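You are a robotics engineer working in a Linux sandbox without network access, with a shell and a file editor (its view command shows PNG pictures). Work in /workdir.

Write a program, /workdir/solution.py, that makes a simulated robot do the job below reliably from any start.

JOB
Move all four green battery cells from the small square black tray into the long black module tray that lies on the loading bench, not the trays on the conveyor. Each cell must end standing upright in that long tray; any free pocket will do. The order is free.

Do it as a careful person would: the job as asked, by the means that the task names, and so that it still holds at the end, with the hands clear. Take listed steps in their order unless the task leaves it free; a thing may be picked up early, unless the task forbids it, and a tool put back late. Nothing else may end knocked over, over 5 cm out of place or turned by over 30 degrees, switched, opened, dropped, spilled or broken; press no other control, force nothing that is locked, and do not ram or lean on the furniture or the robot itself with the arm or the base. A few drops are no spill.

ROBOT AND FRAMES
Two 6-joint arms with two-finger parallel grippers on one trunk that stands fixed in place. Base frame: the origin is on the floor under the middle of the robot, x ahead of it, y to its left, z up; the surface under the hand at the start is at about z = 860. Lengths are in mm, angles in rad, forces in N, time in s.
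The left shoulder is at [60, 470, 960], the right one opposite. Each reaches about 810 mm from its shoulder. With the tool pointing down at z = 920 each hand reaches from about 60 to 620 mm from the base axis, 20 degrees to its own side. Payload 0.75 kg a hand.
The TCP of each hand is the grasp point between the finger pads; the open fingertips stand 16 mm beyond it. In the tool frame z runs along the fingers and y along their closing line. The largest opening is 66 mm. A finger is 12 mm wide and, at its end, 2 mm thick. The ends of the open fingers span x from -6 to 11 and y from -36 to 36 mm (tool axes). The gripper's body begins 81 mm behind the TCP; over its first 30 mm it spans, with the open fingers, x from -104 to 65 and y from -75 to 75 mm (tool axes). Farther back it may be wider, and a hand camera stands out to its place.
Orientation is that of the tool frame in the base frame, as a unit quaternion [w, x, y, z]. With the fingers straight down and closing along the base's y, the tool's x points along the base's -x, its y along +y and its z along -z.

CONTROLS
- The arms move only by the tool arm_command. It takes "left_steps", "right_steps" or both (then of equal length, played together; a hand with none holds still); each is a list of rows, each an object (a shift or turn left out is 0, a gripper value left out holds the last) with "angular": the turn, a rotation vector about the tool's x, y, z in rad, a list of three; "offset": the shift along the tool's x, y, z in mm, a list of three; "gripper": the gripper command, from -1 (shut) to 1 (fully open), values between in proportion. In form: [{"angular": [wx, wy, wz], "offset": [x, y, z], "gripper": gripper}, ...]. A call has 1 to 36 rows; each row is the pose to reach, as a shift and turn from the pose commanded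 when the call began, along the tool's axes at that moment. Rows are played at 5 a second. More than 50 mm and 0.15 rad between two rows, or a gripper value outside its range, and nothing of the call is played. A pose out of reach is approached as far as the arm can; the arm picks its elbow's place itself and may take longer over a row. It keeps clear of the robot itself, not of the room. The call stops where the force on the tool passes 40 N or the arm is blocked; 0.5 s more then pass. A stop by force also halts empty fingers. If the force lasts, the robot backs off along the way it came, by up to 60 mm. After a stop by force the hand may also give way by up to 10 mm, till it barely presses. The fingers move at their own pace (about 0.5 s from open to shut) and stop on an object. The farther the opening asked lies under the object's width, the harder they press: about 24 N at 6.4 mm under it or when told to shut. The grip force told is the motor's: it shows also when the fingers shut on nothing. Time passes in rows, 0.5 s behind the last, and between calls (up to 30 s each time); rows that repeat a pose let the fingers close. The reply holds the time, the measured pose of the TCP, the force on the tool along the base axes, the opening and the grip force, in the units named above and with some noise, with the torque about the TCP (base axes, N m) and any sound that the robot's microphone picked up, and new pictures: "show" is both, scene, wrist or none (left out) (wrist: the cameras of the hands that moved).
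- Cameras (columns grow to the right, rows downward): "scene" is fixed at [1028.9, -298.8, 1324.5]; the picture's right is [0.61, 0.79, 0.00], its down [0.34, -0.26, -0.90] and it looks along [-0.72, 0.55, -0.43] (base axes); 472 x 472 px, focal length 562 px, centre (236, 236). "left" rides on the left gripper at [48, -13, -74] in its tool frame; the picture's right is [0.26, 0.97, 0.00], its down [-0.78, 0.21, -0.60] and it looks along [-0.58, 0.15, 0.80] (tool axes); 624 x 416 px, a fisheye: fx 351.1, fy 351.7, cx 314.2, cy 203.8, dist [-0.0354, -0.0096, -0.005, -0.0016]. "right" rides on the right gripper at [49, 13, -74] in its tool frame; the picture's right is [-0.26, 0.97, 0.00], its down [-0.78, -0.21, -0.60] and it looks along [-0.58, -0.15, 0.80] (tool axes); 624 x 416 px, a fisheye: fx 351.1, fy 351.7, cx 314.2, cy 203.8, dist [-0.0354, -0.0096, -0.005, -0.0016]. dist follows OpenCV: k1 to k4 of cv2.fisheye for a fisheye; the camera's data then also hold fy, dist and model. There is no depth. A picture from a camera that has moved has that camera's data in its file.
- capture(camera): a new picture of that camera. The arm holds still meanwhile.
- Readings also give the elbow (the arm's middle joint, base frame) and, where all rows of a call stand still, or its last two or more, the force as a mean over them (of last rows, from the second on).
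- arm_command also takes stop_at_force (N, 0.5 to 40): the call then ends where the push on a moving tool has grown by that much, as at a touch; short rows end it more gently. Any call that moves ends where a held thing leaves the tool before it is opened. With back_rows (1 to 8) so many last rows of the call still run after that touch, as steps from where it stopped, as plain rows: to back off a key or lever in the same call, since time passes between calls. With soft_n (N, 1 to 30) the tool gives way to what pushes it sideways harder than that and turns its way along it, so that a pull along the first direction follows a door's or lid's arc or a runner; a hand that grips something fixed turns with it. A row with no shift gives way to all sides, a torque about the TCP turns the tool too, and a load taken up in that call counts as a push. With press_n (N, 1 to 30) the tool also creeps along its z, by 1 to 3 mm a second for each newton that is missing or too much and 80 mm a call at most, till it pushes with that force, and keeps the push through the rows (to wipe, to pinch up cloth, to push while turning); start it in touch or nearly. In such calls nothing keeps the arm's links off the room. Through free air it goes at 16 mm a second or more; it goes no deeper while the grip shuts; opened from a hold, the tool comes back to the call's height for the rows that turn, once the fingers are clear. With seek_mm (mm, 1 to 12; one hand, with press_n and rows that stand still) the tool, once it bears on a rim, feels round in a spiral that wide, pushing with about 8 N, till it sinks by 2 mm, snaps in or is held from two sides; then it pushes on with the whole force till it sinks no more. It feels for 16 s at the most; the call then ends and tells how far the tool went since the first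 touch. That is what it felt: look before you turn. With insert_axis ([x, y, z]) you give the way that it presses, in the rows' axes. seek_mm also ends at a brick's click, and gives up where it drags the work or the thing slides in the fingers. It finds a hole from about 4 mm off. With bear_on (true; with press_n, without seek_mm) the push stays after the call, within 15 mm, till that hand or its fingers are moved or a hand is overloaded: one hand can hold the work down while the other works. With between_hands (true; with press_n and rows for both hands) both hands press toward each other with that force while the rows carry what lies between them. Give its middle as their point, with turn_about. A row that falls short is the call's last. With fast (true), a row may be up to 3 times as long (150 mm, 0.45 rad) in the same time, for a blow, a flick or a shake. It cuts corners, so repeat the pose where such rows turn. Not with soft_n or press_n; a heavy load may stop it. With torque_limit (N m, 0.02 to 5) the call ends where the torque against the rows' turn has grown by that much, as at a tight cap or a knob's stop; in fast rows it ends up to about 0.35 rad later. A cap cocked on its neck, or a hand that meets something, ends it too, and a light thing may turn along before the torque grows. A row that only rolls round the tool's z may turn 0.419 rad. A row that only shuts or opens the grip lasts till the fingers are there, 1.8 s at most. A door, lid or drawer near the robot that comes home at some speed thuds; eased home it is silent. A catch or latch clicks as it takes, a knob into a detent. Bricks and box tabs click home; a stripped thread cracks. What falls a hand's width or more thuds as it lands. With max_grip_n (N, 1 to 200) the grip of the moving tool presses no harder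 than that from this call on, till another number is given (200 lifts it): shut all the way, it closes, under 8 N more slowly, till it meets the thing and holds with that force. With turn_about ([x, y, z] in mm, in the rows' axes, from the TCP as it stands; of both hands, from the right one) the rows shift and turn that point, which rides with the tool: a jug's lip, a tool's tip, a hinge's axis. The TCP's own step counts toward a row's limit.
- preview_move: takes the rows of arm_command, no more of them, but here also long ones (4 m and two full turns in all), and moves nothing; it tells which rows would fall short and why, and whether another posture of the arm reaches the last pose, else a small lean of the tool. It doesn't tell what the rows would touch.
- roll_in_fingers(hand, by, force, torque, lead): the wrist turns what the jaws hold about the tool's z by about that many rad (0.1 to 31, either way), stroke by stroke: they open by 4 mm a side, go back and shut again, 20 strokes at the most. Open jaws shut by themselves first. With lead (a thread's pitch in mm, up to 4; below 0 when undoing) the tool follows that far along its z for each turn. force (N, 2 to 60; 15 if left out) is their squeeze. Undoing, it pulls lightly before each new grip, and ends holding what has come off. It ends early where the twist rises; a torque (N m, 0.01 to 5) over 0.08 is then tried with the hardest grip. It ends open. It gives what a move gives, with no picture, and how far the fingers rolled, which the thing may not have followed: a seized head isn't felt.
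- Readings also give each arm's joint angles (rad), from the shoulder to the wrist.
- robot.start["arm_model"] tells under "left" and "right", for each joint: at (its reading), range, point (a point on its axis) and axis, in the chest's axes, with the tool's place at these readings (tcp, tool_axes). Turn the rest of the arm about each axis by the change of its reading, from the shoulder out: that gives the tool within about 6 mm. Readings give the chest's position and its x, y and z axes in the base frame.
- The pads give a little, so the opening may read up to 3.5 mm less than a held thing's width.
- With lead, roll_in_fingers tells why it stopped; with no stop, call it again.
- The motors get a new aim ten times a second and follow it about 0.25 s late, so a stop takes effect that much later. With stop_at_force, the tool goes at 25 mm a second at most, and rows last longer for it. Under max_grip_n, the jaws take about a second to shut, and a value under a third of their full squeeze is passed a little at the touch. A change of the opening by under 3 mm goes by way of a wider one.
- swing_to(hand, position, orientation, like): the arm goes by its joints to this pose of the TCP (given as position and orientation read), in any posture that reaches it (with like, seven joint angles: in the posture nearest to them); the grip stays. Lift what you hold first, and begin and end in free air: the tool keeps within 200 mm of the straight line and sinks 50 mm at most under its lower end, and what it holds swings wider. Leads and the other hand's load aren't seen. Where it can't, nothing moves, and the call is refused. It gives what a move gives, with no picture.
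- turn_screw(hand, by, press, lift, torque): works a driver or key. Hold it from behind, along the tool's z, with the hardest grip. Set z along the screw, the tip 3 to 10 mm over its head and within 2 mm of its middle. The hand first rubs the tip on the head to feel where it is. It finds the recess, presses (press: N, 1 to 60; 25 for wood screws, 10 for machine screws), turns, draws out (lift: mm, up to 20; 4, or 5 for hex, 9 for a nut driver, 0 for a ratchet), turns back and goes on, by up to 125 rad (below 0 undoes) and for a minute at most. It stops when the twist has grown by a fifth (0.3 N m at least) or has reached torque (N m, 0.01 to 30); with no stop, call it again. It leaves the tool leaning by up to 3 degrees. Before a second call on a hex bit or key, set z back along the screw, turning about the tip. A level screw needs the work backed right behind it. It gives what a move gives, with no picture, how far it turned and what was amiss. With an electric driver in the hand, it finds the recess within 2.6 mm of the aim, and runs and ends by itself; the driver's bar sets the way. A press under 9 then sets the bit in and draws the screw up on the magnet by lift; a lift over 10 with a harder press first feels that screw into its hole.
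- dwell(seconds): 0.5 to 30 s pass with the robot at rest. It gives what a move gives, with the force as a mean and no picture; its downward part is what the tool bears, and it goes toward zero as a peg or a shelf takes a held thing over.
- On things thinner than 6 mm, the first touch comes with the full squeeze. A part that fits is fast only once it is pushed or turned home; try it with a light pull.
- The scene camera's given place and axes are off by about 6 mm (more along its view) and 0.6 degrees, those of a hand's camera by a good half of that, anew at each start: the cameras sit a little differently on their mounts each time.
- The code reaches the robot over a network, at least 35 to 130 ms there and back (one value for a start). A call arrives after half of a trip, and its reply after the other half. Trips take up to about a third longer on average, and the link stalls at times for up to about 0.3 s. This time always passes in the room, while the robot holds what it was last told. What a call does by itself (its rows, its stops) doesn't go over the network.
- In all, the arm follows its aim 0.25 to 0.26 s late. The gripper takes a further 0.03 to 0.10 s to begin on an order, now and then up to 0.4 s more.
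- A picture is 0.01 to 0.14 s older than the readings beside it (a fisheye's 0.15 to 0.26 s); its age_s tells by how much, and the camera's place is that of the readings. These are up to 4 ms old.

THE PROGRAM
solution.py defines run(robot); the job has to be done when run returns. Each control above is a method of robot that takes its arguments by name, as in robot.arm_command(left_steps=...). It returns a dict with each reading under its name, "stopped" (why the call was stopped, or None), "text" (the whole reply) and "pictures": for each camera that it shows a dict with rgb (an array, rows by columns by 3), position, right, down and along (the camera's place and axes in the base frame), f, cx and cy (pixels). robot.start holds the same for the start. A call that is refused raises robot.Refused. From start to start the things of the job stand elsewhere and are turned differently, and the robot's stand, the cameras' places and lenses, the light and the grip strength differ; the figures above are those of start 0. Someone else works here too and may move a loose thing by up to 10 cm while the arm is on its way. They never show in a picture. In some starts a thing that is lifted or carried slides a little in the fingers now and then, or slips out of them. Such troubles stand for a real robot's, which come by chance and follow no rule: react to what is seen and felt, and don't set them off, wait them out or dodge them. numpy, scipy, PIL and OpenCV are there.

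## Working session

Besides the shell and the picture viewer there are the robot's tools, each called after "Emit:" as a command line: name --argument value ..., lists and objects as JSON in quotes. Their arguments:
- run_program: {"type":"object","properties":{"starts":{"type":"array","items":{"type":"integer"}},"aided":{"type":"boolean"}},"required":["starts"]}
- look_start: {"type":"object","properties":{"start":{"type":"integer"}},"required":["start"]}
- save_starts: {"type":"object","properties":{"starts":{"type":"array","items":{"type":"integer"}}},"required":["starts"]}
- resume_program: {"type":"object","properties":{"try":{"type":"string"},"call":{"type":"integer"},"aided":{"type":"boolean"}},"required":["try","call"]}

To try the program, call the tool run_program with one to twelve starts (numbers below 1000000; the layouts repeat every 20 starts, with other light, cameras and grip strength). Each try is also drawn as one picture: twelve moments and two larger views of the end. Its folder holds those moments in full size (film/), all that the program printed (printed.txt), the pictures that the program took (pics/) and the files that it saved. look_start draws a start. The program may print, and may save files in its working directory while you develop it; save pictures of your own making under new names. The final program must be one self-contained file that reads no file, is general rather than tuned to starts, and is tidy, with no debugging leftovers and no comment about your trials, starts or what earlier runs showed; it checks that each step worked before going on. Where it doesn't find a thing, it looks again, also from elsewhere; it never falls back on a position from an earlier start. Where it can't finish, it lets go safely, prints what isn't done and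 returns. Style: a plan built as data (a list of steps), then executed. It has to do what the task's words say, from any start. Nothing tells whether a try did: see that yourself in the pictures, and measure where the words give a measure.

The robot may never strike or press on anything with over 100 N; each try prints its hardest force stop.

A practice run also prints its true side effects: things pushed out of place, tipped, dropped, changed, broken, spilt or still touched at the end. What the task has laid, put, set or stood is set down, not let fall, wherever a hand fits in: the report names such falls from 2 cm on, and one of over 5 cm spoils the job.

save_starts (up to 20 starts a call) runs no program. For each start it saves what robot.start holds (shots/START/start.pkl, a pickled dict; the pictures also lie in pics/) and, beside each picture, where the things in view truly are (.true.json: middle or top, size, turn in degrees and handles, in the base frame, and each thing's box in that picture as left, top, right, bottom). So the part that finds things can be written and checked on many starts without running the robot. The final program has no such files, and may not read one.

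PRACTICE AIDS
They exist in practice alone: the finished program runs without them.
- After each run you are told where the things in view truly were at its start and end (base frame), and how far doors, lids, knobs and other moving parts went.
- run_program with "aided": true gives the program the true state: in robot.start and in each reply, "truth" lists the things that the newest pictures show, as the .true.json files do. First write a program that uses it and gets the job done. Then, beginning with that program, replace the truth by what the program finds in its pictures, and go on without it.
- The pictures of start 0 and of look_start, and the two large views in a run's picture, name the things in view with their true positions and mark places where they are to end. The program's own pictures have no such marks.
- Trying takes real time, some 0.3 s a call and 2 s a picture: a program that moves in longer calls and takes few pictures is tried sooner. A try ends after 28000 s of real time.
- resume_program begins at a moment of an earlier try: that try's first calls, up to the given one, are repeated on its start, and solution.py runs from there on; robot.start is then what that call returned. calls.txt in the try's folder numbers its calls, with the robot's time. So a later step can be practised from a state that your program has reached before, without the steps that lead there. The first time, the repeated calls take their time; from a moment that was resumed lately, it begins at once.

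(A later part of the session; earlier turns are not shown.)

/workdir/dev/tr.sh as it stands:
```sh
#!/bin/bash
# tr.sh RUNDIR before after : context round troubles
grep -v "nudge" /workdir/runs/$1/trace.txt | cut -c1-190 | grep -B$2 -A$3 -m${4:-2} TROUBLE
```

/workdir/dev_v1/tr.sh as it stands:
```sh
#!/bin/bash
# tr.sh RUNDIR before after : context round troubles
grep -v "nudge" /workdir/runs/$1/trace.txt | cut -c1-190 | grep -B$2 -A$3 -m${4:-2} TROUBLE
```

Emit:
run_program --starts '[3,4,9,11,2,6]'

```text
start 3: the program ran to its end; ended at 1233 s after 769 calls; force stops 9, the hardest at 62 N; side effects: none; picture: runs/014_start3/film.png
truly, at the start (base frame, mm): green battery cell middle [367.0, -33.0, 898.0], turned 180.0 degrees; module tray top [515.0, -94.0, 866.0], turned -180.0 degrees; green battery cell middle [243.0, -33.0, 898.0], turned 180.0 degrees; green battery cell middle [356.0, -155.0, 898.0], turned -180.0 degrees; green battery cell middle [233.0, -156.0, 898.0], turned 180.0 degrees; spare tray middle [310.0, -94.0, 870.0], turned 180.0 degrees; module tray middle [515.0, -94.0, 870.0], turned -180.0 degrees; kitchen scale tare button middle [709.0, 55.0, 879.0], slid to -0.0 (shut 0.0, open 2.0)
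truly, at the end (base frame, mm): green battery cell middle [541.0, -279.0, 898.0], turned 146.0 degrees; module tray top [515.0, -94.0, 866.0], turned -180.0 degrees; green battery cell middle [468.0, -206.0, 898.0], turned 145.0 degrees; green battery cell middle [479.0, -279.0, 898.0], turned 158.0 degrees; green battery cell middle [478.0, -131.0, 898.0], turned -152.0 degrees; charger start button middle [655.0, -416.0, 904.0], slid to -0.0 (shut 0.0, open 4.0); spare tray middle [308.0, -99.0, 870.0], turned 180.0 degrees; charger mode switch middle [712.0, -429.0, 912.0], turned to 0.0 degrees (shut -60.0, open 60.0)
truly, parts that move: kitchen scale tare button slides from 0 (shut) to 2 (open) mm: -0 at the start, -0 to -0 on the way, -0 at the end; charger start button slides from 0 (shut) to 4 (open) mm: -0 at the start, -0 to -0 on the way, -0 at the end; charger mode switch turns from -60 (shut) to 60 (open) degrees: 0 at the start, 0 to 0 on the way, 0 at the end; scan button slides from 0 (shut) to 4 (open) mm: -0 at the start, -0 to -0 on the way, -0 at the end; charger lid turns from 0 (shut) to 100 (open) degrees: 100 at the start, 100 to 100 on the way, 100 at the end; charger right contact pin slides from 0 (shut) to 4 (open) mm: -0 at the start, -0 to -0 on the way, -0 at the end; charger left contact pin slides from 0 (shut) to 4 (open) mm: -0 at the start, -0 to -0 on the way, -0 at the end
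Trouble: test drop
Trouble: the right arm was stopped: stopped in row 1 (right hand): the force on the tool passed its limit at 40 N (the readings are from after the stop); the commanded pose is now the measured one
Trouble: the right arm was stopped: stopped in row 1 (right hand): the force on the tool passed its limit at 53 N (the readings are from after the stop); the commanded pose is now the measured one
Trouble: the right arm was stopped: stopped in row 1 (right hand): the force on the tool passed its limit at 40 N (the readings are from after the stop); the commanded pose is now the measured one
Trouble: the right arm was stopped: stopped in row 1 (right hand): the force on the tool passed its limit at 51 N (the readings are from after the stop); the commanded pose is now the measured one
Trouble: the right arm was stopped: stopped in row 1 (right hand): the force on the tool passed its limit at 60 N (the readings are from after the stop); the commanded pose is now the measured one
Trouble: the right arm was stopped: stopped in row 1 (right hand): the force on the tool passed its limit at 46 N (the readings are from after the stop); the commanded pose is now the measured one
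Trouble: the right arm was stopped: stopped in row 1 (right hand): the force on the tool passed its limit at 62 N (the readings are from after the stop); the commanded pose is now the measured one
Trouble: the right arm was stopped: stopped in row 1 (right hand): the force on the tool passed its limit at 51 N (the readings are from after the stop); the commanded pose is now the measured one
Trouble: the right arm was stopped: stopped in row 1 (right hand): the force on the tool passed its limit at 50 N (the readings are from after the stop); the commanded pose is now the measured one
All 4 cells stand in the long tray.

start 4: the program ran to its end; ended at 834 s after 541 calls; force stops 4, the hardest at 48 N; side effects: none; picture: runs/014_start4/film.png
truly, at the start (base frame, mm): green battery cell middle [367.0, -76.0, 898.0], turned 180.0 degrees; module tray top [515.0, -137.0, 866.0], turned -180.0 degrees; green battery cell middle [243.0, -76.0, 898.0], turned 180.0 degrees; green battery cell middle [356.0, -198.0, 898.0], turned -180.0 degrees; green battery cell middle [233.0, -199.0, 898.0], turned 180.0 degrees; spare tray middle [310.0, -137.0, 870.0], turned 180.0 degrees; module tray middle [515.0, -137.0, 870.0], turned -180.0 degrees; charger start button middle [655.0, -416.0, 904.0], slid to -0.0 (shut 0.0, open 4.0); charger mode switch middle [712.0, -429.0, 912.0], turned to 0.0 degrees (shut -60.0, open 60.0); marker pen middle [730.0, -250.0, 869.0], turned -96.0 degrees; charger lid middle [767.0, -525.0, 1004.0], turned to 100.0 degrees (shut 0.0, open 100.0); kitchen scale tare button middle [709.0, 55.0, 879.0], slid to -0.0 (shut 0.0, open 2.0)
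truly, at the end (base frame, mm): green battery cell middle [468.0, -248.0, 898.0], turned 156.0 degrees; module tray top [515.0, -137.0, 866.0], turned 180.0 degrees; green battery cell middle [530.0, -298.0, 898.0], turned 138.0 degrees; green battery cell middle [479.0, -174.0, 898.0], turned -116.0 degrees; green battery cell middle [479.0, -322.0, 898.0], turned 141.0 degrees; spare tray middle [307.0, -142.0, 870.0], turned -180.0 degrees; charger start button middle [655.0, -416.0, 904.0], slid to -0.0 (shut 0.0, open 4.0); charger mode switch middle [712.0, -429.0, 912.0], turned to 0.0 degrees (shut -60.0, open 60.0); module tray middle [515.0, -137.0, 870.0], turned 180.0 degrees
truly, parts that move: charger start button slides from 0 (shut) to 4 (open) mm: -0 at the start, -0 to -0 on the way, -0 at the end; charger mode switch turns from -60 (shut) to 60 (open) degrees: 0 at the start, 0 to 0 on the way, 0 at the end; charger lid turns from 0 (shut) to 100 (open) degrees: 100 at the start, 100 to 100 on the way, 100 at the end; kitchen scale tare button slides from 0 (shut) to 2 (open) mm: -0 at the start, -0 to -0 on the way, -0 at the end; scan button slides from 0 (shut) to 4 (open) mm: -0 at the start, -0 to -0 on the way, -0 at the end; charger left contact pin slides from 0 (shut) to 4 (open) mm: -0 at the start, -0 to -0 on the way, -0 at the end; charger right contact pin slides from 0 (shut) to 4 (open) mm: -0 at the start, -0 to -0 on the way, -0 at the end
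Trouble: test drop
Trouble: the right arm was stopped: stopped in row 1 (right hand): the force on the tool passed its limit at 46 N (the readings are from after the stop); the commanded pose is now the measured one
Trouble: the right arm was stopped: stopped in row 1 (right hand): the force on the tool passed its limit at 45 N (the readings are from after the stop); the commanded pose is now the measured one
Trouble: the right arm was stopped: stopped in row 1 (right hand): the force on the tool passed its limit at 42 N (the readings are from after the stop); the commanded pose is now the measured one
Trouble: the right arm was stopped: stopped in row 1 (right hand): the force on the tool passed its limit at 48 N (the readings are from after the stop); the commanded pose is now the measured one
All 4 cells stand in the long tray.

start 9: the program ran to its end; ended at 1676 s after 1010 calls; force stops 11, the hardest at 58 N; side effects: near cell tipped; picture: runs/014_start9/film.png
truly, at the start (base frame, mm): green battery cell middle [417.0, -70.0, 898.0], turned 180.0 degrees; module tray top [611.0, -67.0, 866.0], turned 180.0 degrees; green battery cell middle [293.0, -70.0, 898.0], turned 180.0 degrees; green battery cell middle [406.0, -193.0, 898.0], turned -180.0 degrees; green battery cell middle [282.0, -193.0, 898.0], turned 180.0 degrees; spare tray middle [360.0, -131.0, 870.0], turned 180.0 degrees; module tray middle [611.0, -67.0, 870.0], turned 180.0 degrees
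truly, at the end (base frame, mm): green battery cell middle [552.0, -153.0, 898.0], turned 162.0 degrees; module tray top [610.0, -67.0, 866.0], turned 179.0 degrees; green battery cell middle [542.0, -78.0, 898.0], turned 158.0 degrees; green battery cell middle [321.0, -498.0, 869.0], turned -167.0 degrees; green battery cell middle [613.0, -252.0, 898.0], turned 144.0 degrees; spare tray middle [361.0, -134.0, 870.0], turned 180.0 degrees; charger start button middle [705.0, -466.0, 904.0], slid to -0.0 (shut 0.0, open 4.0)
truly, parts that move: charger start button slides from 0 (shut) to 4 (open) mm: -0 at the start, -0 to -0 on the way, -0 at the end; kitchen scale tare button slides from 0 (shut) to 2 (open) mm: -0 at the start, -0 to -0 on the way, -0 at the end; scan button slides from 0 (shut) to 4 (open) mm: -0 at the start, -0 to -0 on the way, -0 at the end; charger mode switch turns from -60 (shut) to 60 (open) degrees: 0 at the start, 0 to 0 on the way, 0 at the end; charger lid turns from 0 (shut) to 100 (open) degrees: 100 at the start, 100 to 100 on the way, 100 at the end; charger left contact pin slides from 0 (shut) to 4 (open) mm: -0 at the start, -0 to -0 on the way, -0 at the end; charger right contact pin slides from 0 (shut) to 4 (open) mm: -0 at the start, -0 to -0 on the way, -0 at the end
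Trouble: test drop
Trouble: the cell is no longer where it was
Trouble: the right arm was stopped: stopped in row 1 (right hand): the force on the tool passed its limit at 49 N (the readings are from after the stop); the commanded pose is now the measured one
Trouble: the right arm was stopped: stopped in row 1 (right hand): the force on the tool passed its limit at 48 N (the readings are from after the stop); the commanded pose is now the measured one
Trouble: the right arm was stopped: stopped in row 1 (right hand): the force on the tool passed its limit at 48 N (the readings are from after the stop); the commanded pose is now the measured one
Trouble: the right arm was stopped: stopped in row 1 (right hand): the force on the tool passed its limit at 50 N (the readings are from after the stop); the commanded pose is now the measured one
Trouble: the right arm was stopped: stopped in row 1 (right hand): the force on the tool passed its limit at 54 N (the readings are from after the stop); the commanded pose is now the measured one
Trouble: the right arm was stopped: stopped in row 1 (right hand): the force on the tool passed its limit at 49 N (the readings are from after the stop); the commanded pose is now the measured one
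Trouble: the cell is no longer where it was
Trouble: the right arm was stopped: stopped in row 7 (right hand): the held thing left the tool; the commanded pose is now the measured one
Trouble: the right arm was stopped: stopped in row 1 (right hand): the force on the tool passed its limit at 48 N (the readings are from after the stop); the commanded pose is now the measured one
Trouble: the right arm was stopped: stopped in row 1 (right hand): the force on the tool passed its limit at 47 N (the readings are from after the stop); the commanded pose is now the measured one
Trouble: the right arm was stopped: stopped in row 1 (right hand): the force on the tool passed its limit at 49 N (the readings are from after the stop); the commanded pose is now the measured one
Trouble: the right arm was stopped: stopped in row 1 (right hand): the force on the tool passed its limit at 58 N (the readings are from after the stop); the commanded pose is now the measured one
Trouble: the right arm was stopped: stopped in row 1 (right hand): the force on the tool passed its limit at 41 N (the readings are from after the stop); the commanded pose is now the measured one
Not done: only 3 of the 4 cells were last seen standing in the long tray.

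start 11: the program ran to its end; ended at 577 s after 351 calls; force stops 0; side effects: near cell was dropped, not set down; green battery cell was let fall 6 cm into its place; picture: runs/014_start11/film.png
truly, at the start (base frame, mm): green battery cell middle [367.0, 72.0, 898.0], turned 180.0 degrees; module tray top [515.0, 11.0, 866.0], turned 180.0 degrees; green battery cell middle [243.0, 72.0, 898.0], turned 180.0 degrees; green battery cell middle [356.0, -51.0, 898.0], turned -180.0 degrees; green battery cell middle [233.0, -51.0, 898.0], turned 180.0 degrees; spare tray middle [310.0, 11.0, 870.0], turned 180.0 degrees; module tray middle [515.0, 11.0, 870.0], turned 180.0 degrees; kitchen scale tare button middle [709.0, 55.0, 879.0], slid to -0.0 (shut 0.0, open 2.0); marker pen middle [730.0, -250.0, 869.0], turned -96.0 degrees
truly, at the end (base frame, mm): green battery cell middle [469.0, 196.0, 898.0], turned -163.0 degrees; module tray top [515.0, 11.0, 866.0], turned 180.0 degrees; green battery cell middle [479.0, 122.0, 898.0], turned -154.0 degrees; green battery cell middle [479.0, -174.0, 898.0], turned -47.0 degrees; green battery cell middle [531.0, 196.0, 898.0], turned -138.0 degrees; charger start button middle [655.0, -416.0, 904.0], slid to -0.0 (shut 0.0, open 4.0); charger mode switch middle [712.0, -429.0, 912.0], turned to 0.0 degrees (shut -60.0, open 60.0)
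truly, parts that move: kitchen scale tare button slides from 0 (shut) to 2 (open) mm: -0 at the start, -0 to -0 on the way, -0 at the end; charger mode switch turns from -60 (shut) to 60 (open) degrees: 0 at the start, 0 to 0 on the way, 0 at the end; charger start button slides from 0 (shut) to 4 (open) mm: -0 at the start, -0 to -0 on the way, -0 at the end; scan button slides from 0 (shut) to 4 (open) mm: -0 at the start, -0 to -0 on the way, -0 at the end; charger left contact pin slides from 0 (shut) to 4 (open) mm: -0 at the start, -0 to -0 on the way, -0 at the end; charger lid turns from 0 (shut) to 100 (open) degrees: 100 at the start, 100 to 100 on the way, 100 at the end; charger right contact pin slides from 0 (shut) to 4 (open) mm: -0 at the start, -0 to -0 on the way, -0 at the end
Trouble: test drop
All 4 cells stand in the long tray.

start 2: the program ran to its end; ended at 706 s after 463 calls; force stops 2, the hardest at 48 N; side effects: near cell was dropped, not set down; green battery cell was let fall 7 cm into its place; picture: runs/014_start2/film.png
truly, at the start (base frame, mm): green battery cell middle [367.0, 260.0, 898.0], turned 180.0 degrees; module tray top [515.0, 199.0, 866.0], turned -180.0 degrees; green battery cell middle [243.0, 260.0, 898.0], turned 180.0 degrees; green battery cell middle [356.0, 138.0, 898.0], turned -180.0 degrees; green battery cell middle [233.0, 137.0, 898.0], turned 180.0 degrees; spare tray middle [310.0, 199.0, 870.0], turned 180.0 degrees; module tray middle [515.0, 199.0, 870.0], turned -180.0 degrees
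truly, at the end (base frame, mm): green battery cell middle [469.0, 334.0, 898.0], turned -68.0 degrees; module tray top [515.0, 199.0, 866.0], turned -180.0 degrees; green battery cell middle [510.0, 384.0, 898.0], turned -141.0 degrees; green battery cell middle [479.0, 260.0, 898.0], turned -161.0 degrees; green battery cell middle [468.0, 186.0, 898.0], turned -151.0 degrees; spare tray middle [305.0, 205.0, 870.0], turned -179.0 degrees; module tray middle [515.0, 199.0, 870.0], turned -180.0 degrees; charger start button middle [655.0, -316.0, 904.0], slid to -0.0 (shut 0.0, open 4.0)
truly, parts that move: charger start button slides from 0 (shut) to 4 (open) mm: -0 at the start, -0 to -0 on the way, -0 at the end; kitchen scale tare button slides from 0 (shut) to 2 (open) mm: -0 at the start, -0 to -0 on the way, -0 at the end; scan button slides from 0 (shut) to 4 (open) mm: -0 at the start, -0 to -0 on the way, -0 at the end
Trouble: test drop
Trouble: the left arm was stopped: stopped in row 1 (left hand): the force on the tool passed its limit at 42 N (the readings are from after the stop); the commanded pose is now the measured one
Trouble: no cell to be moved is near [478. 184. 898.]
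Trouble: the left arm was stopped: stopped in row 1 (left hand): the force on the tool passed its limit at 48 N (the readings are from after the stop); the commanded pose is now the measured one
Trouble: no cell to be moved is near [512. 385. 913.]
Trouble: the cell is no longer where it was
All 4 cells stand in the long tray.

start 6: the program ran to its end; ended at 623 s after 380 calls; force stops 0; side effects: none; picture: runs/014_start6/film.png
truly, at the start (base frame, mm): green battery cell middle [367.0, 91.0, 898.0], turned 180.0 degrees; module tray top [515.0, 30.0, 866.0], turned 180.0 degrees; green battery cell middle [243.0, 91.0, 898.0], turned 180.0 degrees; green battery cell middle [356.0, -32.0, 898.0], turned -180.0 degrees; green battery cell middle [233.0, -32.0, 898.0], turned 180.0 degrees; spare tray middle [310.0, 30.0, 870.0], turned 180.0 degrees; module tray middle [515.0, 30.0, 870.0], turned 180.0 degrees; charger start button middle [655.0, -266.0, 904.0], slid to -0.0 (shut 0.0, open 4.0)
truly, at the end (base frame, mm): green battery cell middle [479.0, 141.0, 898.0], turned 30.0 degrees; module tray top [515.0, 30.0, 866.0], turned 180.0 degrees; green battery cell middle [469.0, 216.0, 898.0], turned -148.0 degrees; green battery cell middle [479.0, -156.0, 898.0], turned 160.0 degrees; green battery cell middle [469.0, -81.0, 898.0], turned 156.0 degrees; sponge middle [400.0, -870.0, 976.0]; charger start button middle [655.0, -266.0, 904.0], slid to -0.0 (shut 0.0, open 4.0)
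truly, parts that move: charger start button slides from 0 (shut) to 4 (open) mm: -0 at the start, -0 to -0 on the way, -0 at the end; kitchen scale tare button slides from 0 (shut) to 2 (open) mm: -0 at the start, -0 to -0 on the way, -0 at the end; scan button slides from 0 (shut) to 4 (open) mm: -0 at the start, -0 to -0 on the way, -0 at the end; charger mode switch turns from -60 (shut) to 60 (open) degrees: 0 at the start, 0 to 0 on the way, 0 at the end; charger lid turns from 0 (shut) to 100 (open) degrees: 100 at the start, 100 to 100 on the way, 100 at the end; charger left contact pin slides from 0 (shut) to 4 (open) mm: -0 at the start, -0 to -0 on the way, -0 at the end; charger right contact pin slides from 0 (shut) to 4 (open) mm: -0 at the start, -0 to -0 on the way, -0 at the end
Trouble: test drop
All 4 cells stand in the long tray.
```

```bash
cd /workdir/dev && cut -c1-170 /workdir/runs/014_start3/trace.txt | awk '/LYING_GRIP/{f=1} f' | head -90
```

```text
LYING_GRIP
  move #153 r t 231.7 [ 285.5 -303.2 1000. ] err [-2.6  2.   1. ] rot [ 0.1  0.3 -0.3] lean 20 F [12.1, 5.1, 4.5]
  move #154 r t 233.0 [ 285.5 -303.2  954.1] err [ 0.9 -0.7 -2.2] rot [-0.1  0.4  0.3] lean 20 F [0.5, 1.4, 7.3]
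  look #155 r 18 {'long': [515.0, -96.0]} rise -3.3 [ 1.7 -1.   0. ]
    cells [ 287.9 -227.   869.3] -0.01/0.83; [ 480.2 -280.9  898.5] 1.00/0.77;
   is_top True
  move #157 r t 237.4 [ 286.8 -304.2 1000. ] err [-1.5 -0.5 -0.6] rot [ 0.   0.3 -0.1] lean 20 F [0.9, -1.2, -9.9]
  move #159 r t 246.6 [ 286.9 -233.1 1000. ] err [ 0.7  1.6 -1.5] rot [-0.6 -0.2  0.3] lean 0 F [-8.0, -9.3, -6.9]
  move #160 r t 248.1 [ 286.9 -233.1  932.5] err [0.  2.1 3.8] rot [ 0.3  0.  -0.2] lean 0 F [0.6, 3.0, 6.9]
  look #161 r 4 {} rise -3.3 [ 1.7 -1.   0. ]
    cells [ 288.  -229.6  867.8] -0.01/0.89;
  move #162 r t 250.9 [ 287.  -235.6  902. ] err [ 0.2 -0.3 -0.3] rot [-0.1 -0.2  0.3] lean 0 F [1.1, 3.3, 7.1]
  look #163 r 0 {} rise -3.3 [ 1.7 -1.   0. ]
    cells [ 288.7 -229.5  868.1] -0.01/0.91;
   nudge #164 [ 0.6  0.  -2.2] -> [  35.3 -369.2  895.6] Fz 6.6
   nudge #165 [-0.1  0.4 -2.2] -> [  34.5 -368.9  892.4] Fz 5.8
   nudge #166 [ 0.2  0.2 -2.2] -> [  34.6 -369.3  890.8] Fz 6.6
   nudge #167 [ 0.5  0.5 -2.2] -> [  35.3 -368.9  888.2] Fz 6.6
   nudge #168 [-0.4  0.2 -2.2] -> [  35.3 -368.7  886.4] Fz 5.4
   nudge #169 [-0.7 -0.1 -2.2] -> [  34.1 -368.9  883.4] Fz 5.7
   nudge #170 [ 0.6  0.2 -2.2] -> [  35.4 -368.8  881.8] Fz 6.6
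   nudge #171 [-0.6  0.1 -2.2] -> [  35.2 -368.7  880.1] Fz 6.5
   nudge #172 [-0.6 -0.  -2.2] -> [  35.6 -369.   877.5] Fz 6.9
   nudge #173 [-0.6  0.2 -2.2] -> [  33.1 -368.6  874.2] Fz 5.2
   nudge #174 [ 1.1 -0.1 -2.2] -> [  34.  -368.6  872.4] Fz 5.9
   nudge #175 [ 0.4 -0.1 -2.2] -> [  34.5 -368.7  870.9] Fz 11.9
  look #176 r 0 {} rise -3.3 [ 1.7 -1.   0. ]
    cells [ 289.  -230.1  868. ] -0.01/0.91;
  look #177 r 0 {} rise -3.3 [ 1.7 -1.   0. ]
    cells [ 288.9 -230.1  868. ] -0.01/0.91;
LIFT
  move #179 r t 273.9 [ 286.5 -235.5  898.8] err [-0.2 -3.1 -1.9] rot [-0.2  0.3 -0.5] lean 5 F [0.3, -1.4, -11.1]
  move #180 r t 276.0 [ 286.3 -238.6 1000. ] err [0.7 0.6 0.4] rot [0.1 0.1 0.2] lean 5 F [0.0, 0.7, -9.5]
  look #181 r 25 {'long': [515.0, -97.0]} rise -2.0 [ 1.4 -1.1  0.1] held [ 1.9 -0.   2.7] [-57.2   0.2] 0.83
SET_DOWN
  move #182 r t 282.5 [ 315.  -444.4 1060. ] err [ 0.1  0.1 -1.3] rot [ 1.   0.1 -0. ] lean 0 F [-10.2, 0.4, -10.3]
  look #183 r 18 {'square': [305.0, -96.0]} rise -1.8 [ 1.7 -0.6  0.1] held [ 1.7 -0.4  3.4] [-57.2   0.2] 0.86
   even 0.7384855581576893 0.0
  move #184 r t 285.6 [ 325.6 -592.6 1060. ] err [-1.2  1.4 -2.6] rot [0.4 0.6 0.4] lean 0 F [-9.9, 5.0, -6.3]
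  look #185 r 3 {} rise -1.8 [ 1.7 -0.6  0.1] held [ 1.8 -0.1  2.9] [-57.2   0.1] 0.89
   even 0.2724434035909446 0.0
  move #186 r t 290.1 [ 325.8 -507.8 1000. ] err [ 2.7 -1.2  4.3] rot [-0.2 -1.  -0.1] lean 3 F [11.3, -3.5, 5.4]
  move #187 r t 292.1 [ 325.8 -507.8  926.3] err [-1.   1.7 -1.8] rot [0.1 0.3 0.2] lean 3 F [-0.7, 1.6, 2.5]
  look #188 r 0 {} rise -1.8 [ 1.7 -0.6  0.1] held [ 1.5 -0.3  2.8] [-57.2   0.1] 0.86
  move #189 r t 294.2 [ 325.9 -507.4  911.3] err [0.4 0.2 2. ] rot [ 0.1  0.  -0. ] lean 3 F [2.6, 0.9, 7.7]
LET_GO
   nudge #190 [ 0.   0.  -2.2] -> [ 383.1 -420.6  904.5] Fz 7.1
   nudge #191 [ 0.3  0.4 -2.2] -> [ 382.9 -420.6  901.1] Fz 6.7
   nudge #192 [ 0.5  0.5 -2.2] -> [ 383.2 -420.7  898.9] Fz 6.4
   nudge #193 [-0.2  0.2 -2.2] -> [ 381.1 -421.2  896. ] Fz 5.5
   nudge #194 [ 0.2 -0.6 -2.2] -> [ 381.  -421.1  894.2] Fz 5.9
   nudge #195 [ 0.3 -0.6 -2.2] -> [ 381.6 -421.   891.7] Fz 4.9
   nudge #196 [ 0.2 -0.3 -2.2] -> [ 382.5 -420.9  889.8] Fz 6.4
   nudge #197 [-0.2 -0.2 -2.2] -> [ 383.3 -420.8  887.7] Fz 6.8
   nudge #198 [-0.5  0.1 -2.2] -> [ 384.  -420.7  885.8] Fz 6.4
   nudge #199 [-0.9  0.2 -2.2] -> [ 382.9 -420.7  883.5] Fz 7.1
   nudge #200 [ 0.2  0.3 -2.2] -> [ 383.1 -420.7  881.3] Fz 6.7
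   nudge #201 [ 0.   0.3 -2.2] -> [ 382.1 -421.   878.9] Fz 6.7
   nudge #202 [-0.  -0.2 -2.2] -> [ 382.  -421.   877.2] Fz 6.1
   nudge #203 [ 0.1 -0.2 -2.2] -> [ 382.4 -420.9  875.1] Fz 6.4
   nudge #204 [-0.  -0.1 -2.2] -> [ 382.7 -420.7  872.2] Fz 5.8
   nudge #205 [ 0.4  0.3 -2.2] -> [ 383.9 -420.5  869.8] Fz 5.0
   nudge #206 [ 0.1  0.8 -2.2] -> [ 384.3 -420.8  867.8] Fz 9.2
   nudge #207 [-1.   0.3 -2.2] -> [ 384.  -420.8  866.9] Fz 10.4
   nudge #208 [-0.9  0.2 -2.2] -> [ 384.  -420.8  866.6] Fz 18.4
   nudge #209 [ 0.   0.  -2.2] -> [ 384.2 -420.8  866.4] Fz 24.0
  move #211 r t 326.4 [ 332.5 -507.2 1000. ] err [ -7.7   0.4 -11.5] rot [0.3 1.9 0.5] lean 9 F [1.1, -1.1, -9.7]
PLAN
SURVEY
  move #214 r t 331.9 [ 269.1 -495.4 1060. ] err [0.3 0.8 1.4] rot [-0.4 -0.2 -0. ] lean 0 F [0.7, -1.5, -9.2]
  look #215 r 0 {} rise -1.8 [ 1.7 -0.6  0.1]
    cells [ 324.3 -498.8  868. ] -0.03/0.91;
  move #216 r t 335.3 [ 205.9 -415.3 1060. ] err [ 0.3 -2.4  2.9] rot [ 0.2 -0.5  0.1] lean 0 F [9.7, 0.4, 5.8]
  look #217 r 41 {'long': [512.0, -90.0]} rise -2.3 [ 1.7 -1.1  0.1]
    cells [ 478.  -274.9  898.5] 1.00/0.86; [ 320.6 -498.5  875.5] -0.06/0.78; [ 465.6 -201.6  898.5] 1.00/0.85; [ 540.2 -274.3  898.5] 1.00/0.77;
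EXECUTE
FIND [ 324.3 -498.8  868. ]
  move #219 r t 340.1 [ 283.6 -494.4 1020. ] err [-2.6  0.3 -3.1] rot [0.1 0.9 0.5] lean 0 F [-10.1, 2.2, -5.1]
  look #220 r 3 {} rise -2.3 [ 1.7 -1.1  0.1]
    cells [ 325.8 -499.7  868.5] -0.03/0.91;
GRASP
   shift [0. 0. 0.]
LYING_GRIP
  move #221 r t 345.4 [ 311.7 -426.  1000. ] err [3.1 0.2 0.1] rot [-0.6 -0.  -0.2] lean 20 F [-6.2, -3.9, -1.1]
  move #222 r t 346.8 [ 311.7 -426.   953.5] err [1.3 0.8 2.2] rot [-0.2 -0.  -0.1] lean 20 F [1.1, 1.3, 6.8]
  look #223 r 1 {} rise -2.3 [ 1.7 -1.1  0.1]
    cells [ 322.8 -502.4  868.4] 0.01/0.82;
   is_top False
  move #225 r t 350.8 [ 312.7 -425.5 1000. ] err [-2.2 -0.8 -1.3] rot [ 0.1 -0.1  0. ] lean 20 F [-0.5, 1.1, -9.1]
  move #226 r t 354.2 [ 323.1 -509.9 1000. ] err [4.7 1.  1.7] rot [ 0.3 -0.   0.1] lean 30 F [2.1, 0.8, 4.6]
```

```bash
cd /workdir/dev && cut -c1-170 /workdir/runs/014_start2/trace.txt | awk '/LYING_GRIP/{f=1} f' | head -75
```

```text
LYING_GRIP
  move #173 l t 250.8 [ 413.9  289.7 1000. ] err [-2.1 -1.2  1.9] rot [ 0.  -0.1  0.1] lean 20 F [14.3, -10.9, 3.5]
  move #174 l t 251.8 [413.9 289.7 981.7] err [-0.5 -0.6  3.7] rot [-0.2 -0.4  0.1] lean 20 F [1.2, -2.9, 7.7]
  look #175 l 62 {'long': [521.0, 213.0]} rise 3.3 [-2.3 -1.4  0.2]
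    cells [483.2 272.7 898.5] 1.00/0.74; [472.  338.9 893.3] -0.04/0.80; [509.5 396.6 898.5] 1.00/0.75; [474.8 199.4 898.5] 1.00/0.77;
   is_top True
  move #177 l t 255.7 [ 413.8  289.5 1000. ] err [-2.1  2.  -3.6] rot [0.6 0.7 0. ] lean 20 F [0.4, -0.6, -10.0]
  move #179 l t 264.9 [ 470.2  339.5 1000. ] err [ 0.9 -0.4  1. ] rot [-0.8  0.1  0.3] lean 0 F [-19.1, 5.1, -7.6]
  move #180 l t 266.1 [470.2 339.5 961.7] err [ 2.9 -2.   2.6] rot [-0.  -0.5 -0.3] lean 0 F [3.6, -1.7, 6.7]
  look #181 l 67 {'long': [514.0, 198.0], 'square': [304.0, 199.0]} rise 2.8 [-2.  -2.1  0.2]
    cells [470.5 328.9 892.9] -0.08/0.83;
  move #182 l t 269.1 [468.7 329.4 931.9] err [ 0.3  0.3 -0.6] rot [-0.  -0.2 -0.2] lean 0 F [3.0, -0.6, 5.4]
  look #183 l 54 {'long': [514.0, 198.0], 'square': [304.0, 198.0]} rise 2.9 [-2.  -2.   0.2]
    cells [469.9 328.3 891.5] -0.06/0.83;
   nudge #184 [-0.3 -0.7 -2.2] -> [334.6 461.9 919.8] Fz 6.8
   nudge #185 [ 0.6 -0.  -2.2] -> [335.7 461.9 917.3] Fz 6.2
   nudge #186 [-0.3 -0.1 -2.2] -> [335.1 461.8 914.7] Fz 5.8
   nudge #187 [-0.1  0.2 -2.2] -> [334.7 461.9 912.5] Fz 6.5
   nudge #188 [ 0.5 -0.  -2.2] -> [335.  461.9 910. ] Fz 6.5
   nudge #189 [ 0.2  0.  -2.2] -> [335.4 461.8 908.2] Fz 5.6
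   nudge #190 [-0.4  0.3 -2.2] -> [335.8 461.8 906.7] Fz 5.0
   nudge #191 [-0.6  0.2 -2.2] -> [335.2 461.9 904.3] Fz 5.4
   nudge #192 [-0.1  0.1 -2.2] -> [334.1 461.8 901.5] Fz 4.8
   nudge #193 [ 0.7  0.2 -2.2] -> [336.8 461.9 899.3] Fz 5.9
   nudge #194 [-1.3  0.  -2.2] -> [335.1 461.9 896.7] Fz 5.6
   nudge #195 [-0.   0.1 -2.2] -> [335.  461.9 895.2] Fz 5.2
  look #196 l 34 {'long': [515.0, 198.0]} rise 2.9 [-1.8 -2.   0.2]
    cells [469.8 328.3 890.7] -0.04/0.86;
   nudge #197 [ 0.5 -0.2 -2.2] -> [335.1 461.9 893.5] Fz 5.9
  look #198 l 28 {'long': [515.0, 198.0]} rise 3.3 [-1.9 -2.   0.2]
    cells [469.8 328.4 891. ] -0.04/0.86;
LIFT
  move #200 l t 294.1 [ 467.5  329.3 1000. ] err [-1.2  1.6 -6.3] rot [ 0.2  0.8 -0. ] lean 2 F [-0.4, 0.7, -10.5]
  look #201 l 69 {'long': [513.0, 198.0], 'square': [302.0, 199.0]} rise 3.3 [-2.1 -2.   0.2] held [ 2.6 -1.1  2.4] [-57.3   0.4] 0.79
SET_DOWN
  move #202 l t 301.8 [ 315.9  444.3 1060. ] err [-1.1 -0.2  3. ] rot [-0.4 -1.2 -0.2] lean 0 F [14.1, -1.2, 4.0]
  look #203 l 59 {'square': [314.0, 203.0]} rise 3.9 [-2.8 -2.2  0.2] held [2.3 0.1 3.6] [-57.3   0.1] 0.82
   even 0.7439500390320063 0.0
  move #204 l t 305.0 [ 324.8  592.9 1060. ] err [-2.3 -2.3 -5.1] rot [-1.   0.7 -0.2] lean 0 F [-11.2, -6.2, -7.5]
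  look #205 l 29 {'long': [528.0, 201.0]} rise 3.0 [-2.6 -2.3  0.2] held [2.6 0.4 4.5] [-57.3   0.1] 0.82
   even 0.3044496487119438 0.0
  move #206 l t 309.6 [ 327.9  503.1 1000. ] err [2.1 1.4 5.4] rot [ 0.4 -0.7 -0.1] lean 1 F [7.8, 3.3, 5.2]
  move #207 l t 311.2 [327.9 503.1 933.2] err [-1.3 -0.2 -2.2] rot [ 0.1  0.2 -0.1] lean 1 F [1.7, 0.2, 6.4]
  look #208 l 0 {} rise 3.0 [-2.6 -2.3  0.2] held [2.1 0.5 4.3] [-57.3   0.1] 0.85
  move #209 l t 313.4 [327.9 502.5 918. ] err [0.9 0.8 0.6] rot [ 0.2 -0.   0.1] lean 1 F [1.2, 1.8, 7.4]
LET_GO
   nudge #210 [ 0.   0.  -2.2] -> [376.  427.9 903.8] Fz 7.8
   nudge #211 [ 0.3  0.1 -2.2] -> [375.5 428.2 900.3] Fz 6.2
   nudge #212 [-0.1  0.6 -2.2] -> [375.2 428.2 898.9] Fz 6.5
   nudge #213 [ 0.2  0.5 -2.2] -> [375.6 428.1 895.9] Fz 6.5
   nudge #214 [ 0.2  0.4 -2.2] -> [376.7 427.9 894. ] Fz 7.3
   nudge #215 [-0.1 -0.  -2.2] -> [376.9 427.8 891.5] Fz 5.7
   nudge #216 [ 0.1 -0.2 -2.2] -> [376.  427.9 890. ] Fz 5.3
   nudge #217 [ 0.5 -0.  -2.2] -> [379.8 427.5 887.4] Fz 7.6
   nudge #218 [-1.2 -0.9 -2.2] -> [378.8 427.4 885.5] Fz 7.2
   nudge #219 [-0.2 -1.  -2.2] -> [376.  428.  882.7] Fz 6.9
   nudge #220 [ 0.2  0.1 -2.2] -> [375.9 427.9 880.2] Fz 6.0
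   nudge #221 [ 0.5  0.  -2.2] -> [375.3 428.1 878.3] Fz 6.5
   nudge #222 [ 0.5  0.3 -2.2] -> [376.6 428.  875.9] Fz 5.8
   nudge #223 [-0.1  0.  -2.2] -> [376.  428.2 873.5] Fz 4.2
   nudge #224 [-0.2  0.3 -2.2] -> [375.5 428.2 871.4] Fz 6.2
   nudge #225 [ 0.2  0.4 -2.2] -> [376.9 428.  868.7] Fz 6.2
   nudge #226 [-0.3 -0.  -2.2] -> [377.2 427.9 867.8] Fz 6.1
   nudge #227 [-0.5 -0.  -2.2] -> [377.9 427.9 866.8] Fz 9.7
   nudge #228 [-1.  -0.1 -2.2] -> [379.6 427.8 865. ] Fz 15.2
   nudge #229 [ 0.   0.  -2.2] -> [379.9 427.8 864.9] Fz 20.0
  move #231 l t 344.9 [ 336.8  502.6 1000. ] err [ -8.4   0.9 -10.3] rot [-0.   3.2 -0.5] lean 10 F [0.6, 1.3, -10.7]
PLAN
SURVEY
  move #234 l t 350.4 [ 271.3  496.6 1060. ] err [ 0.9 -0.5  0.1] rot [-0.3 -0.   0.2] lean 0 F [1.3, 1.1, -9.9]
  look #235 l 22 {'square': [315.0, 204.0]} rise 2.7 [-2.7 -2.2  0.2]
    cells [330.7 497.5 871.8] -0.09/0.91;
  move #236 l t 354.6 [ 413.3  243.9 1060. ] err [-1.4 -0.3 -4.6] rot [0.9 0.1 0. ] lean 0 F [-16.1, 9.8, -10.0]
  look #237 l 112 {'long': [519.0, 202.0]} rise 2.8 [-2.4 -2.1  0.2]
    cells [512.3 387.  898.5] 1.00/0.83; [473.2 189.3 898.5] 1.00/0.74; [482.9 262.9 898.5] 1.00/0.79;
```

```bash
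cd /workdir/dev && cut -c1-150 /workdir/runs/014_start3/trace.txt | awk '/move #226/{f=1} f' | head -45; echo ......; ./tr.sh 014_start3 0 0 20 | head -3; cut -c1-150 /workdir/runs/014_start4/trace.txt | grep -B7 "TROUBLE the" | head -40; cut -c1-150 /workdir/runs/014_start2/trace.txt | grep -B7 "TROUBLE the" | head -50
```

```text
  move #226 r t 354.2 [ 323.1 -509.9 1000. ] err [4.7 1.  1.7] rot [ 0.3 -0.   0.1] lean 30 F [2.1, 0.8, 4.6]
  move #227 r t 355.8 [ 323.1 -509.9  929.4] err [-0.6  0.   0.4] rot [ 0.2 -0.1 -0.3] lean 30 F [1.3, -1.0, 7.2]
  look #228 r 0 {} rise -2.3 [ 1.7 -1.1  0.1]
    cells [ 330.  -502.   870.5] -0.01/0.91;
  move #229 r t 358.2 [ 330.3 -509.5  902.5] err [0.7 1.4 0.6] rot [ 0.3 -0.2  0. ] lean 30 F [1.5, -3.4, 6.6]
  look #230 r 0 {} rise -2.3 [ 1.7 -1.1  0.1]
    cells [ 329.7 -502.4  870.7] -0.02/0.91;
   nudge #231 [-0.5 -1.6 -2.2] -> [ 399.4 -451.6  899.3] Fz 6.2
   nudge #232 [-0.3 -0.7 -2.2] -> [ 400.3 -451.2  897.1] Fz 7.6
   nudge #233 [ 0.1  0.1 -2.2] -> [ 398.4 -451.4  893.5] Fz 4.1
   nudge #234 [ 1.1 -0.3 -2.2] -> [ 399.7 -451.2  891. ] Fz 4.3
   nudge #235 [ 0.6  0.1 -2.2] -> [ 402.5 -450.7  889.1] Fz 3.2
   nudge #236 [-0.4  0.8 -2.2] -> [ 401.9 -450.9  886.8] Fz 4.2
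   nudge #237 [-0.3  0.6 -2.2] -> [ 401.3 -451.1  885.9] Fz 5.7
   nudge #238 [-0.4  0.3 -2.2] -> [ 398.6 -451.6  882.9] Fz 4.6
   nudge #239 [ 0.2 -0.7 -2.2] -> [ 397.9 -451.7  880.2] Fz 3.1
   nudge #240 [ 0.6 -0.8 -2.2] -> [ 400.1 -451.4  878.3] Fz 4.4
   nudge #241 [-0.1 -0.2 -2.2] -> [ 400.2 -451.1  875.9] Fz 4.5
   nudge #242 [ 0.4  0.3 -2.2] -> [ 401.2 -451.   875. ] Fz 13.5
  look #243 r 0 {} rise -2.3 [ 1.7 -1.1  0.1]
    cells [ 329.8 -502.7  870.4] -0.01/0.91;
   nudge #244 [ 0.3  0.3 -2.2] -> [ 401.4 -451.   875. ] Fz 19.2
  look #245 r 0 {} rise -2.3 [ 1.7 -1.1  0.1]
    cells [ 329.7 -502.6  870.3] 0.00/0.91;
!! TROUBLE the right arm was stopped: stopped in row 1 (right hand): the force on the tool passed its limit at 40 N (the readings are from after the s
  move #248 r t 383.7 [ 327.4 -510.5 1000. ] err [-1.8 -1.5 -4.3] rot [0.2 0.4 0.2] lean 26 F [-0.1, 0.2, -9.6]
PLAN
SURVEY
  move #250 r t 387.9 [ 269.1 -495.4 1060. ] err [1.2 1.8 5. ] rot [-0.2 -0.4 -0.1] lean 0 F [11.6, -2.0, 6.2]
  look #251 r 7 {} rise -2.3 [ 1.7 -1.1  0.1]
    cells [ 321.  -498.8  868.2] -0.04/0.91;
  move #252 r t 391.1 [ 201.  -412.6 1060. ] err [-0.8 -0.7  1.2] rot [ 0.  -0.4  0.1] lean 0 F [10.2, 1.7, 5.8]
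  look #253 r 33 {'long': [510.0, -90.0]} rise -2.7 [ 1.7 -1.   0.1]
    cells [ 476.3 -275.3  898.5] 1.00/0.88; [ 322.  -502.5  864.7] -0.10/0.84; [ 538.6 -274.8  898.5] 1.00/0.76;
  move #254 r t 393.3 [ 201.  -412.6 1060. ] err [ 0.7  1.2 -3.2] rot [-0.3  1.  -0.1] lean 0 F [-3.9, -0.1, 1.3]
  look #255 r 35 {'long': [511.0, -90.0], 'square': [302.0, -96.0]} rise -2.7 [ 1.7 -1.   0.1]
    cells [ 476.5 -275.1  898.5] 1.00/0.88; [ 538.5 -274.5  898.5] 1.00/0.80; [ 320.6 -501.5  867.3] -0.13/0.82;
  move #256 r t 397.5 [ 417.3 -233.5 1060. ] err [-0.9 -4.9 -6.2] rot [-0.7  0.5 -0.3] lean 0 F [-15.3, -10.6, -9.1]
  look #257 r 84 {'long': [513.0, -96.0], 'square': [306.0, -103.0]} rise -2.0 [ 1.8 -0.8  0.1]
    cells [ 479.  -280.9  898.5] 1.00/0.78; [ 467.4 -207.6  898.5] 1.00/0.74;
EXECUTE
FIND [ 321.  -498.8  868.2]
  move #259 r t 404.1 [ 280.3 -494.3 1020. ] err [2.4 3.3 4.1] rot [ 0.6 -1.   0.3] lean 0 F [11.3, -1.1, 6.3]
  look #260 r 0 {} rise -2.0 [ 1.8 -0.8  0.1]
    cells [ 320.6 -499.3  867.4] -0.03/0.91;
......
!! TROUBLE test drop
--
!! TROUBLE the right arm was stopped: stopped in row 1 (right hand): the force on the tool passed its limit at 40 N (the readings are from after the stop); the commanded pose is now the meas
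   nudge #260 [-0.1 -0.5 -2.2] -> [ 396.1 -448.5  875.4] Fz 7.3
   nudge #261 [ 0.3 -0.3 -2.2] -> [ 396.6 -448.4  875.4] Fz 13.7
  look #262 r 0 {} rise 3.6 [ 0.6 -1.3 -0.2]
    cells [ 330.4 -497.3  870.5] 0.00/0.89;
   nudge #263 [ 0.7 -0.3 -2.2] -> [ 397.  -448.4  875.2] Fz 20.4
  look #264 r 0 {} rise 3.6 [ 0.6 -1.3 -0.2]
    cells [ 330.7 -497.4  870.4] -0.01/0.91;
!! TROUBLE the right arm was stopped: stopped in row 1 (right hand): the force on the tool passed its limit at 46 N (the readings are from after the s
--
   nudge #306 [-0.1  0.2 -2.2] -> [ 393.9 -448.8  876.8] Fz 5.5
   nudge #307 [ 0.4 -0.8 -2.2] -> [ 395.4 -448.7  875.8] Fz 14.7
  look #308 r 0 {} rise 4.2 [ 0.6 -1.3 -0.2]
    cells [ 329.8 -497.1  871.1] -0.00/0.91;
   nudge #309 [ 0.2 -0.6 -2.2] -> [ 396.1 -448.6  875.7] Fz 20.0
  look #310 r 0 {} rise 4.2 [ 0.6 -1.3 -0.2]
    cells [ 330.  -497.4  871. ] -0.00/0.91;
!! TROUBLE the right arm was stopped: stopped in row 1 (right hand): the force on the tool passed its limit at 45 N (the readings are from after the s
--
   nudge #352 [-0.2  0.1 -2.2] -> [ 389.3 -448.2  876.1] Fz 3.7
   nudge #353 [ 1.   0.  -2.2] -> [ 390.1 -448.2  875.6] Fz 12.4
  look #354 r 0 {} rise 4.2 [ 0.6 -1.3 -0.2]
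    cells [ 324.1 -496.7  871. ] 0.00/0.91;
   nudge #355 [ 1.4  0.  -2.2] -> [ 390.7 -448.2  875.5] Fz 21.1
  look #356 r 0 {} rise 4.2 [ 0.6 -1.3 -0.2]
    cells [ 324.3 -497.   870.9] -0.01/0.91;
!! TROUBLE the right arm was stopped: stopped in row 1 (right hand): the force on the tool passed its limit at 42 N (the readings are from after the s
--
   nudge #397 [-0.4 -0.1 -2.2] -> [ 388.8 -448.1  876. ] Fz 6.7
   nudge #398 [ 0.6  0.1 -2.2] -> [ 389.2 -448.1  875.9] Fz 14.7
  look #399 r 1 {} rise 4.2 [ 0.6 -1.3 -0.2]
    cells [ 322.3 -496.8  870.8] -0.00/0.91;
   nudge #400 [ 1.  -0.1 -2.2] -> [ 389.4 -448.1  875.6] Fz 21.9
  look #401 r 0 {} rise 4.2 [ 0.6 -1.3 -0.2]
    cells [ 322.2 -497.   870.8] -0.00/0.91;
!! TROUBLE the right arm was stopped: stopped in row 1 (right hand): the force on the tool passed its limit at 48 N (the readings are from after the s
   nudge #261 [ 0.   0.5 -2.2] -> [389.3 457.3 875.1] Fz 4.4
   nudge #262 [-0.3  0.4 -2.2] -> [390.3 457.2 874.5] Fz 12.7
  look #263 l 0 {} rise 1.9 [-2.1 -1.4  0.6]
    cells [330.9 499.7 869.2] -0.02/0.91;
   nudge #264 [-0.4  0.8 -2.2] -> [391.  457.1 874.4] Fz 18.5
  look #265 l 0 {} rise 1.9 [-2.1 -1.4  0.6]
    cells [331.  499.7 869.1] -0.02/0.91;
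!! TROUBLE the left arm was stopped: stopped in row 1 (left hand): the force on the tool passed its limit at 42 N (the readings are from after the sto
--
   nudge #306 [ 0.2 -0.4 -2.2] -> [385.9 455.8 874.5] Fz 4.7
   nudge #307 [ 0.3 -0.6 -2.2] -> [386.7 455.8 874.3] Fz 14.1
  look #308 l 0 {} rise 2.3 [-2.  -1.5  0.9]
    cells [322.5 500.8 869.4] -0.01/0.91;
   nudge #309 [-0.   0.2 -2.2] -> [386.8 455.9 874.3] Fz 22.0
  look #310 l 0 {} rise 2.3 [-2.  -1.5  0.9]
    cells [322.4 500.7 869.4] -0.02/0.91;
!! TROUBLE the left arm was stopped: stopped in row 1 (left hand): the force on the tool passed its limit at 48 N (the readings are from after the sto
--
  move #394 l t 608.9 [ 328.5  454.1 1000. ] err [-1.4  2.8 -2.6] rot [ 0.3  0.6 -0.1] lean 0 F [-12.4, 0.8, -4.6]
  move #395 l t 610.1 [328.5 454.1 958.7] err [ 4.4 -1.1  0.2] rot [-0.4 -0.1  0.1] lean 0 F [0.9, 0.1, 7.8]
  look #396 l 32 {'long': [524.0, 201.0]} rise 2.7 [-2.6 -2.2  0.9]
    cells [515.4 386.  898.5] 1.00/0.73; [330.  455.9 892.6] 1.00/0.87;
  move #397 l t 613.2 [328.5 454.4 915.8] err [ 1.5 -1.   1. ] rot [ 0.4 -0.2 -0.5] lean 0 F [2.3, 1.1, 6.7]
  look #398 l 13 {'long': [526.0, 203.0]} rise 2.6 [-2.4 -2.2  1. ]
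    cells [520.2 386.4 898.5] 1.00/0.75;
!! TROUBLE the cell is no longer where it was
```

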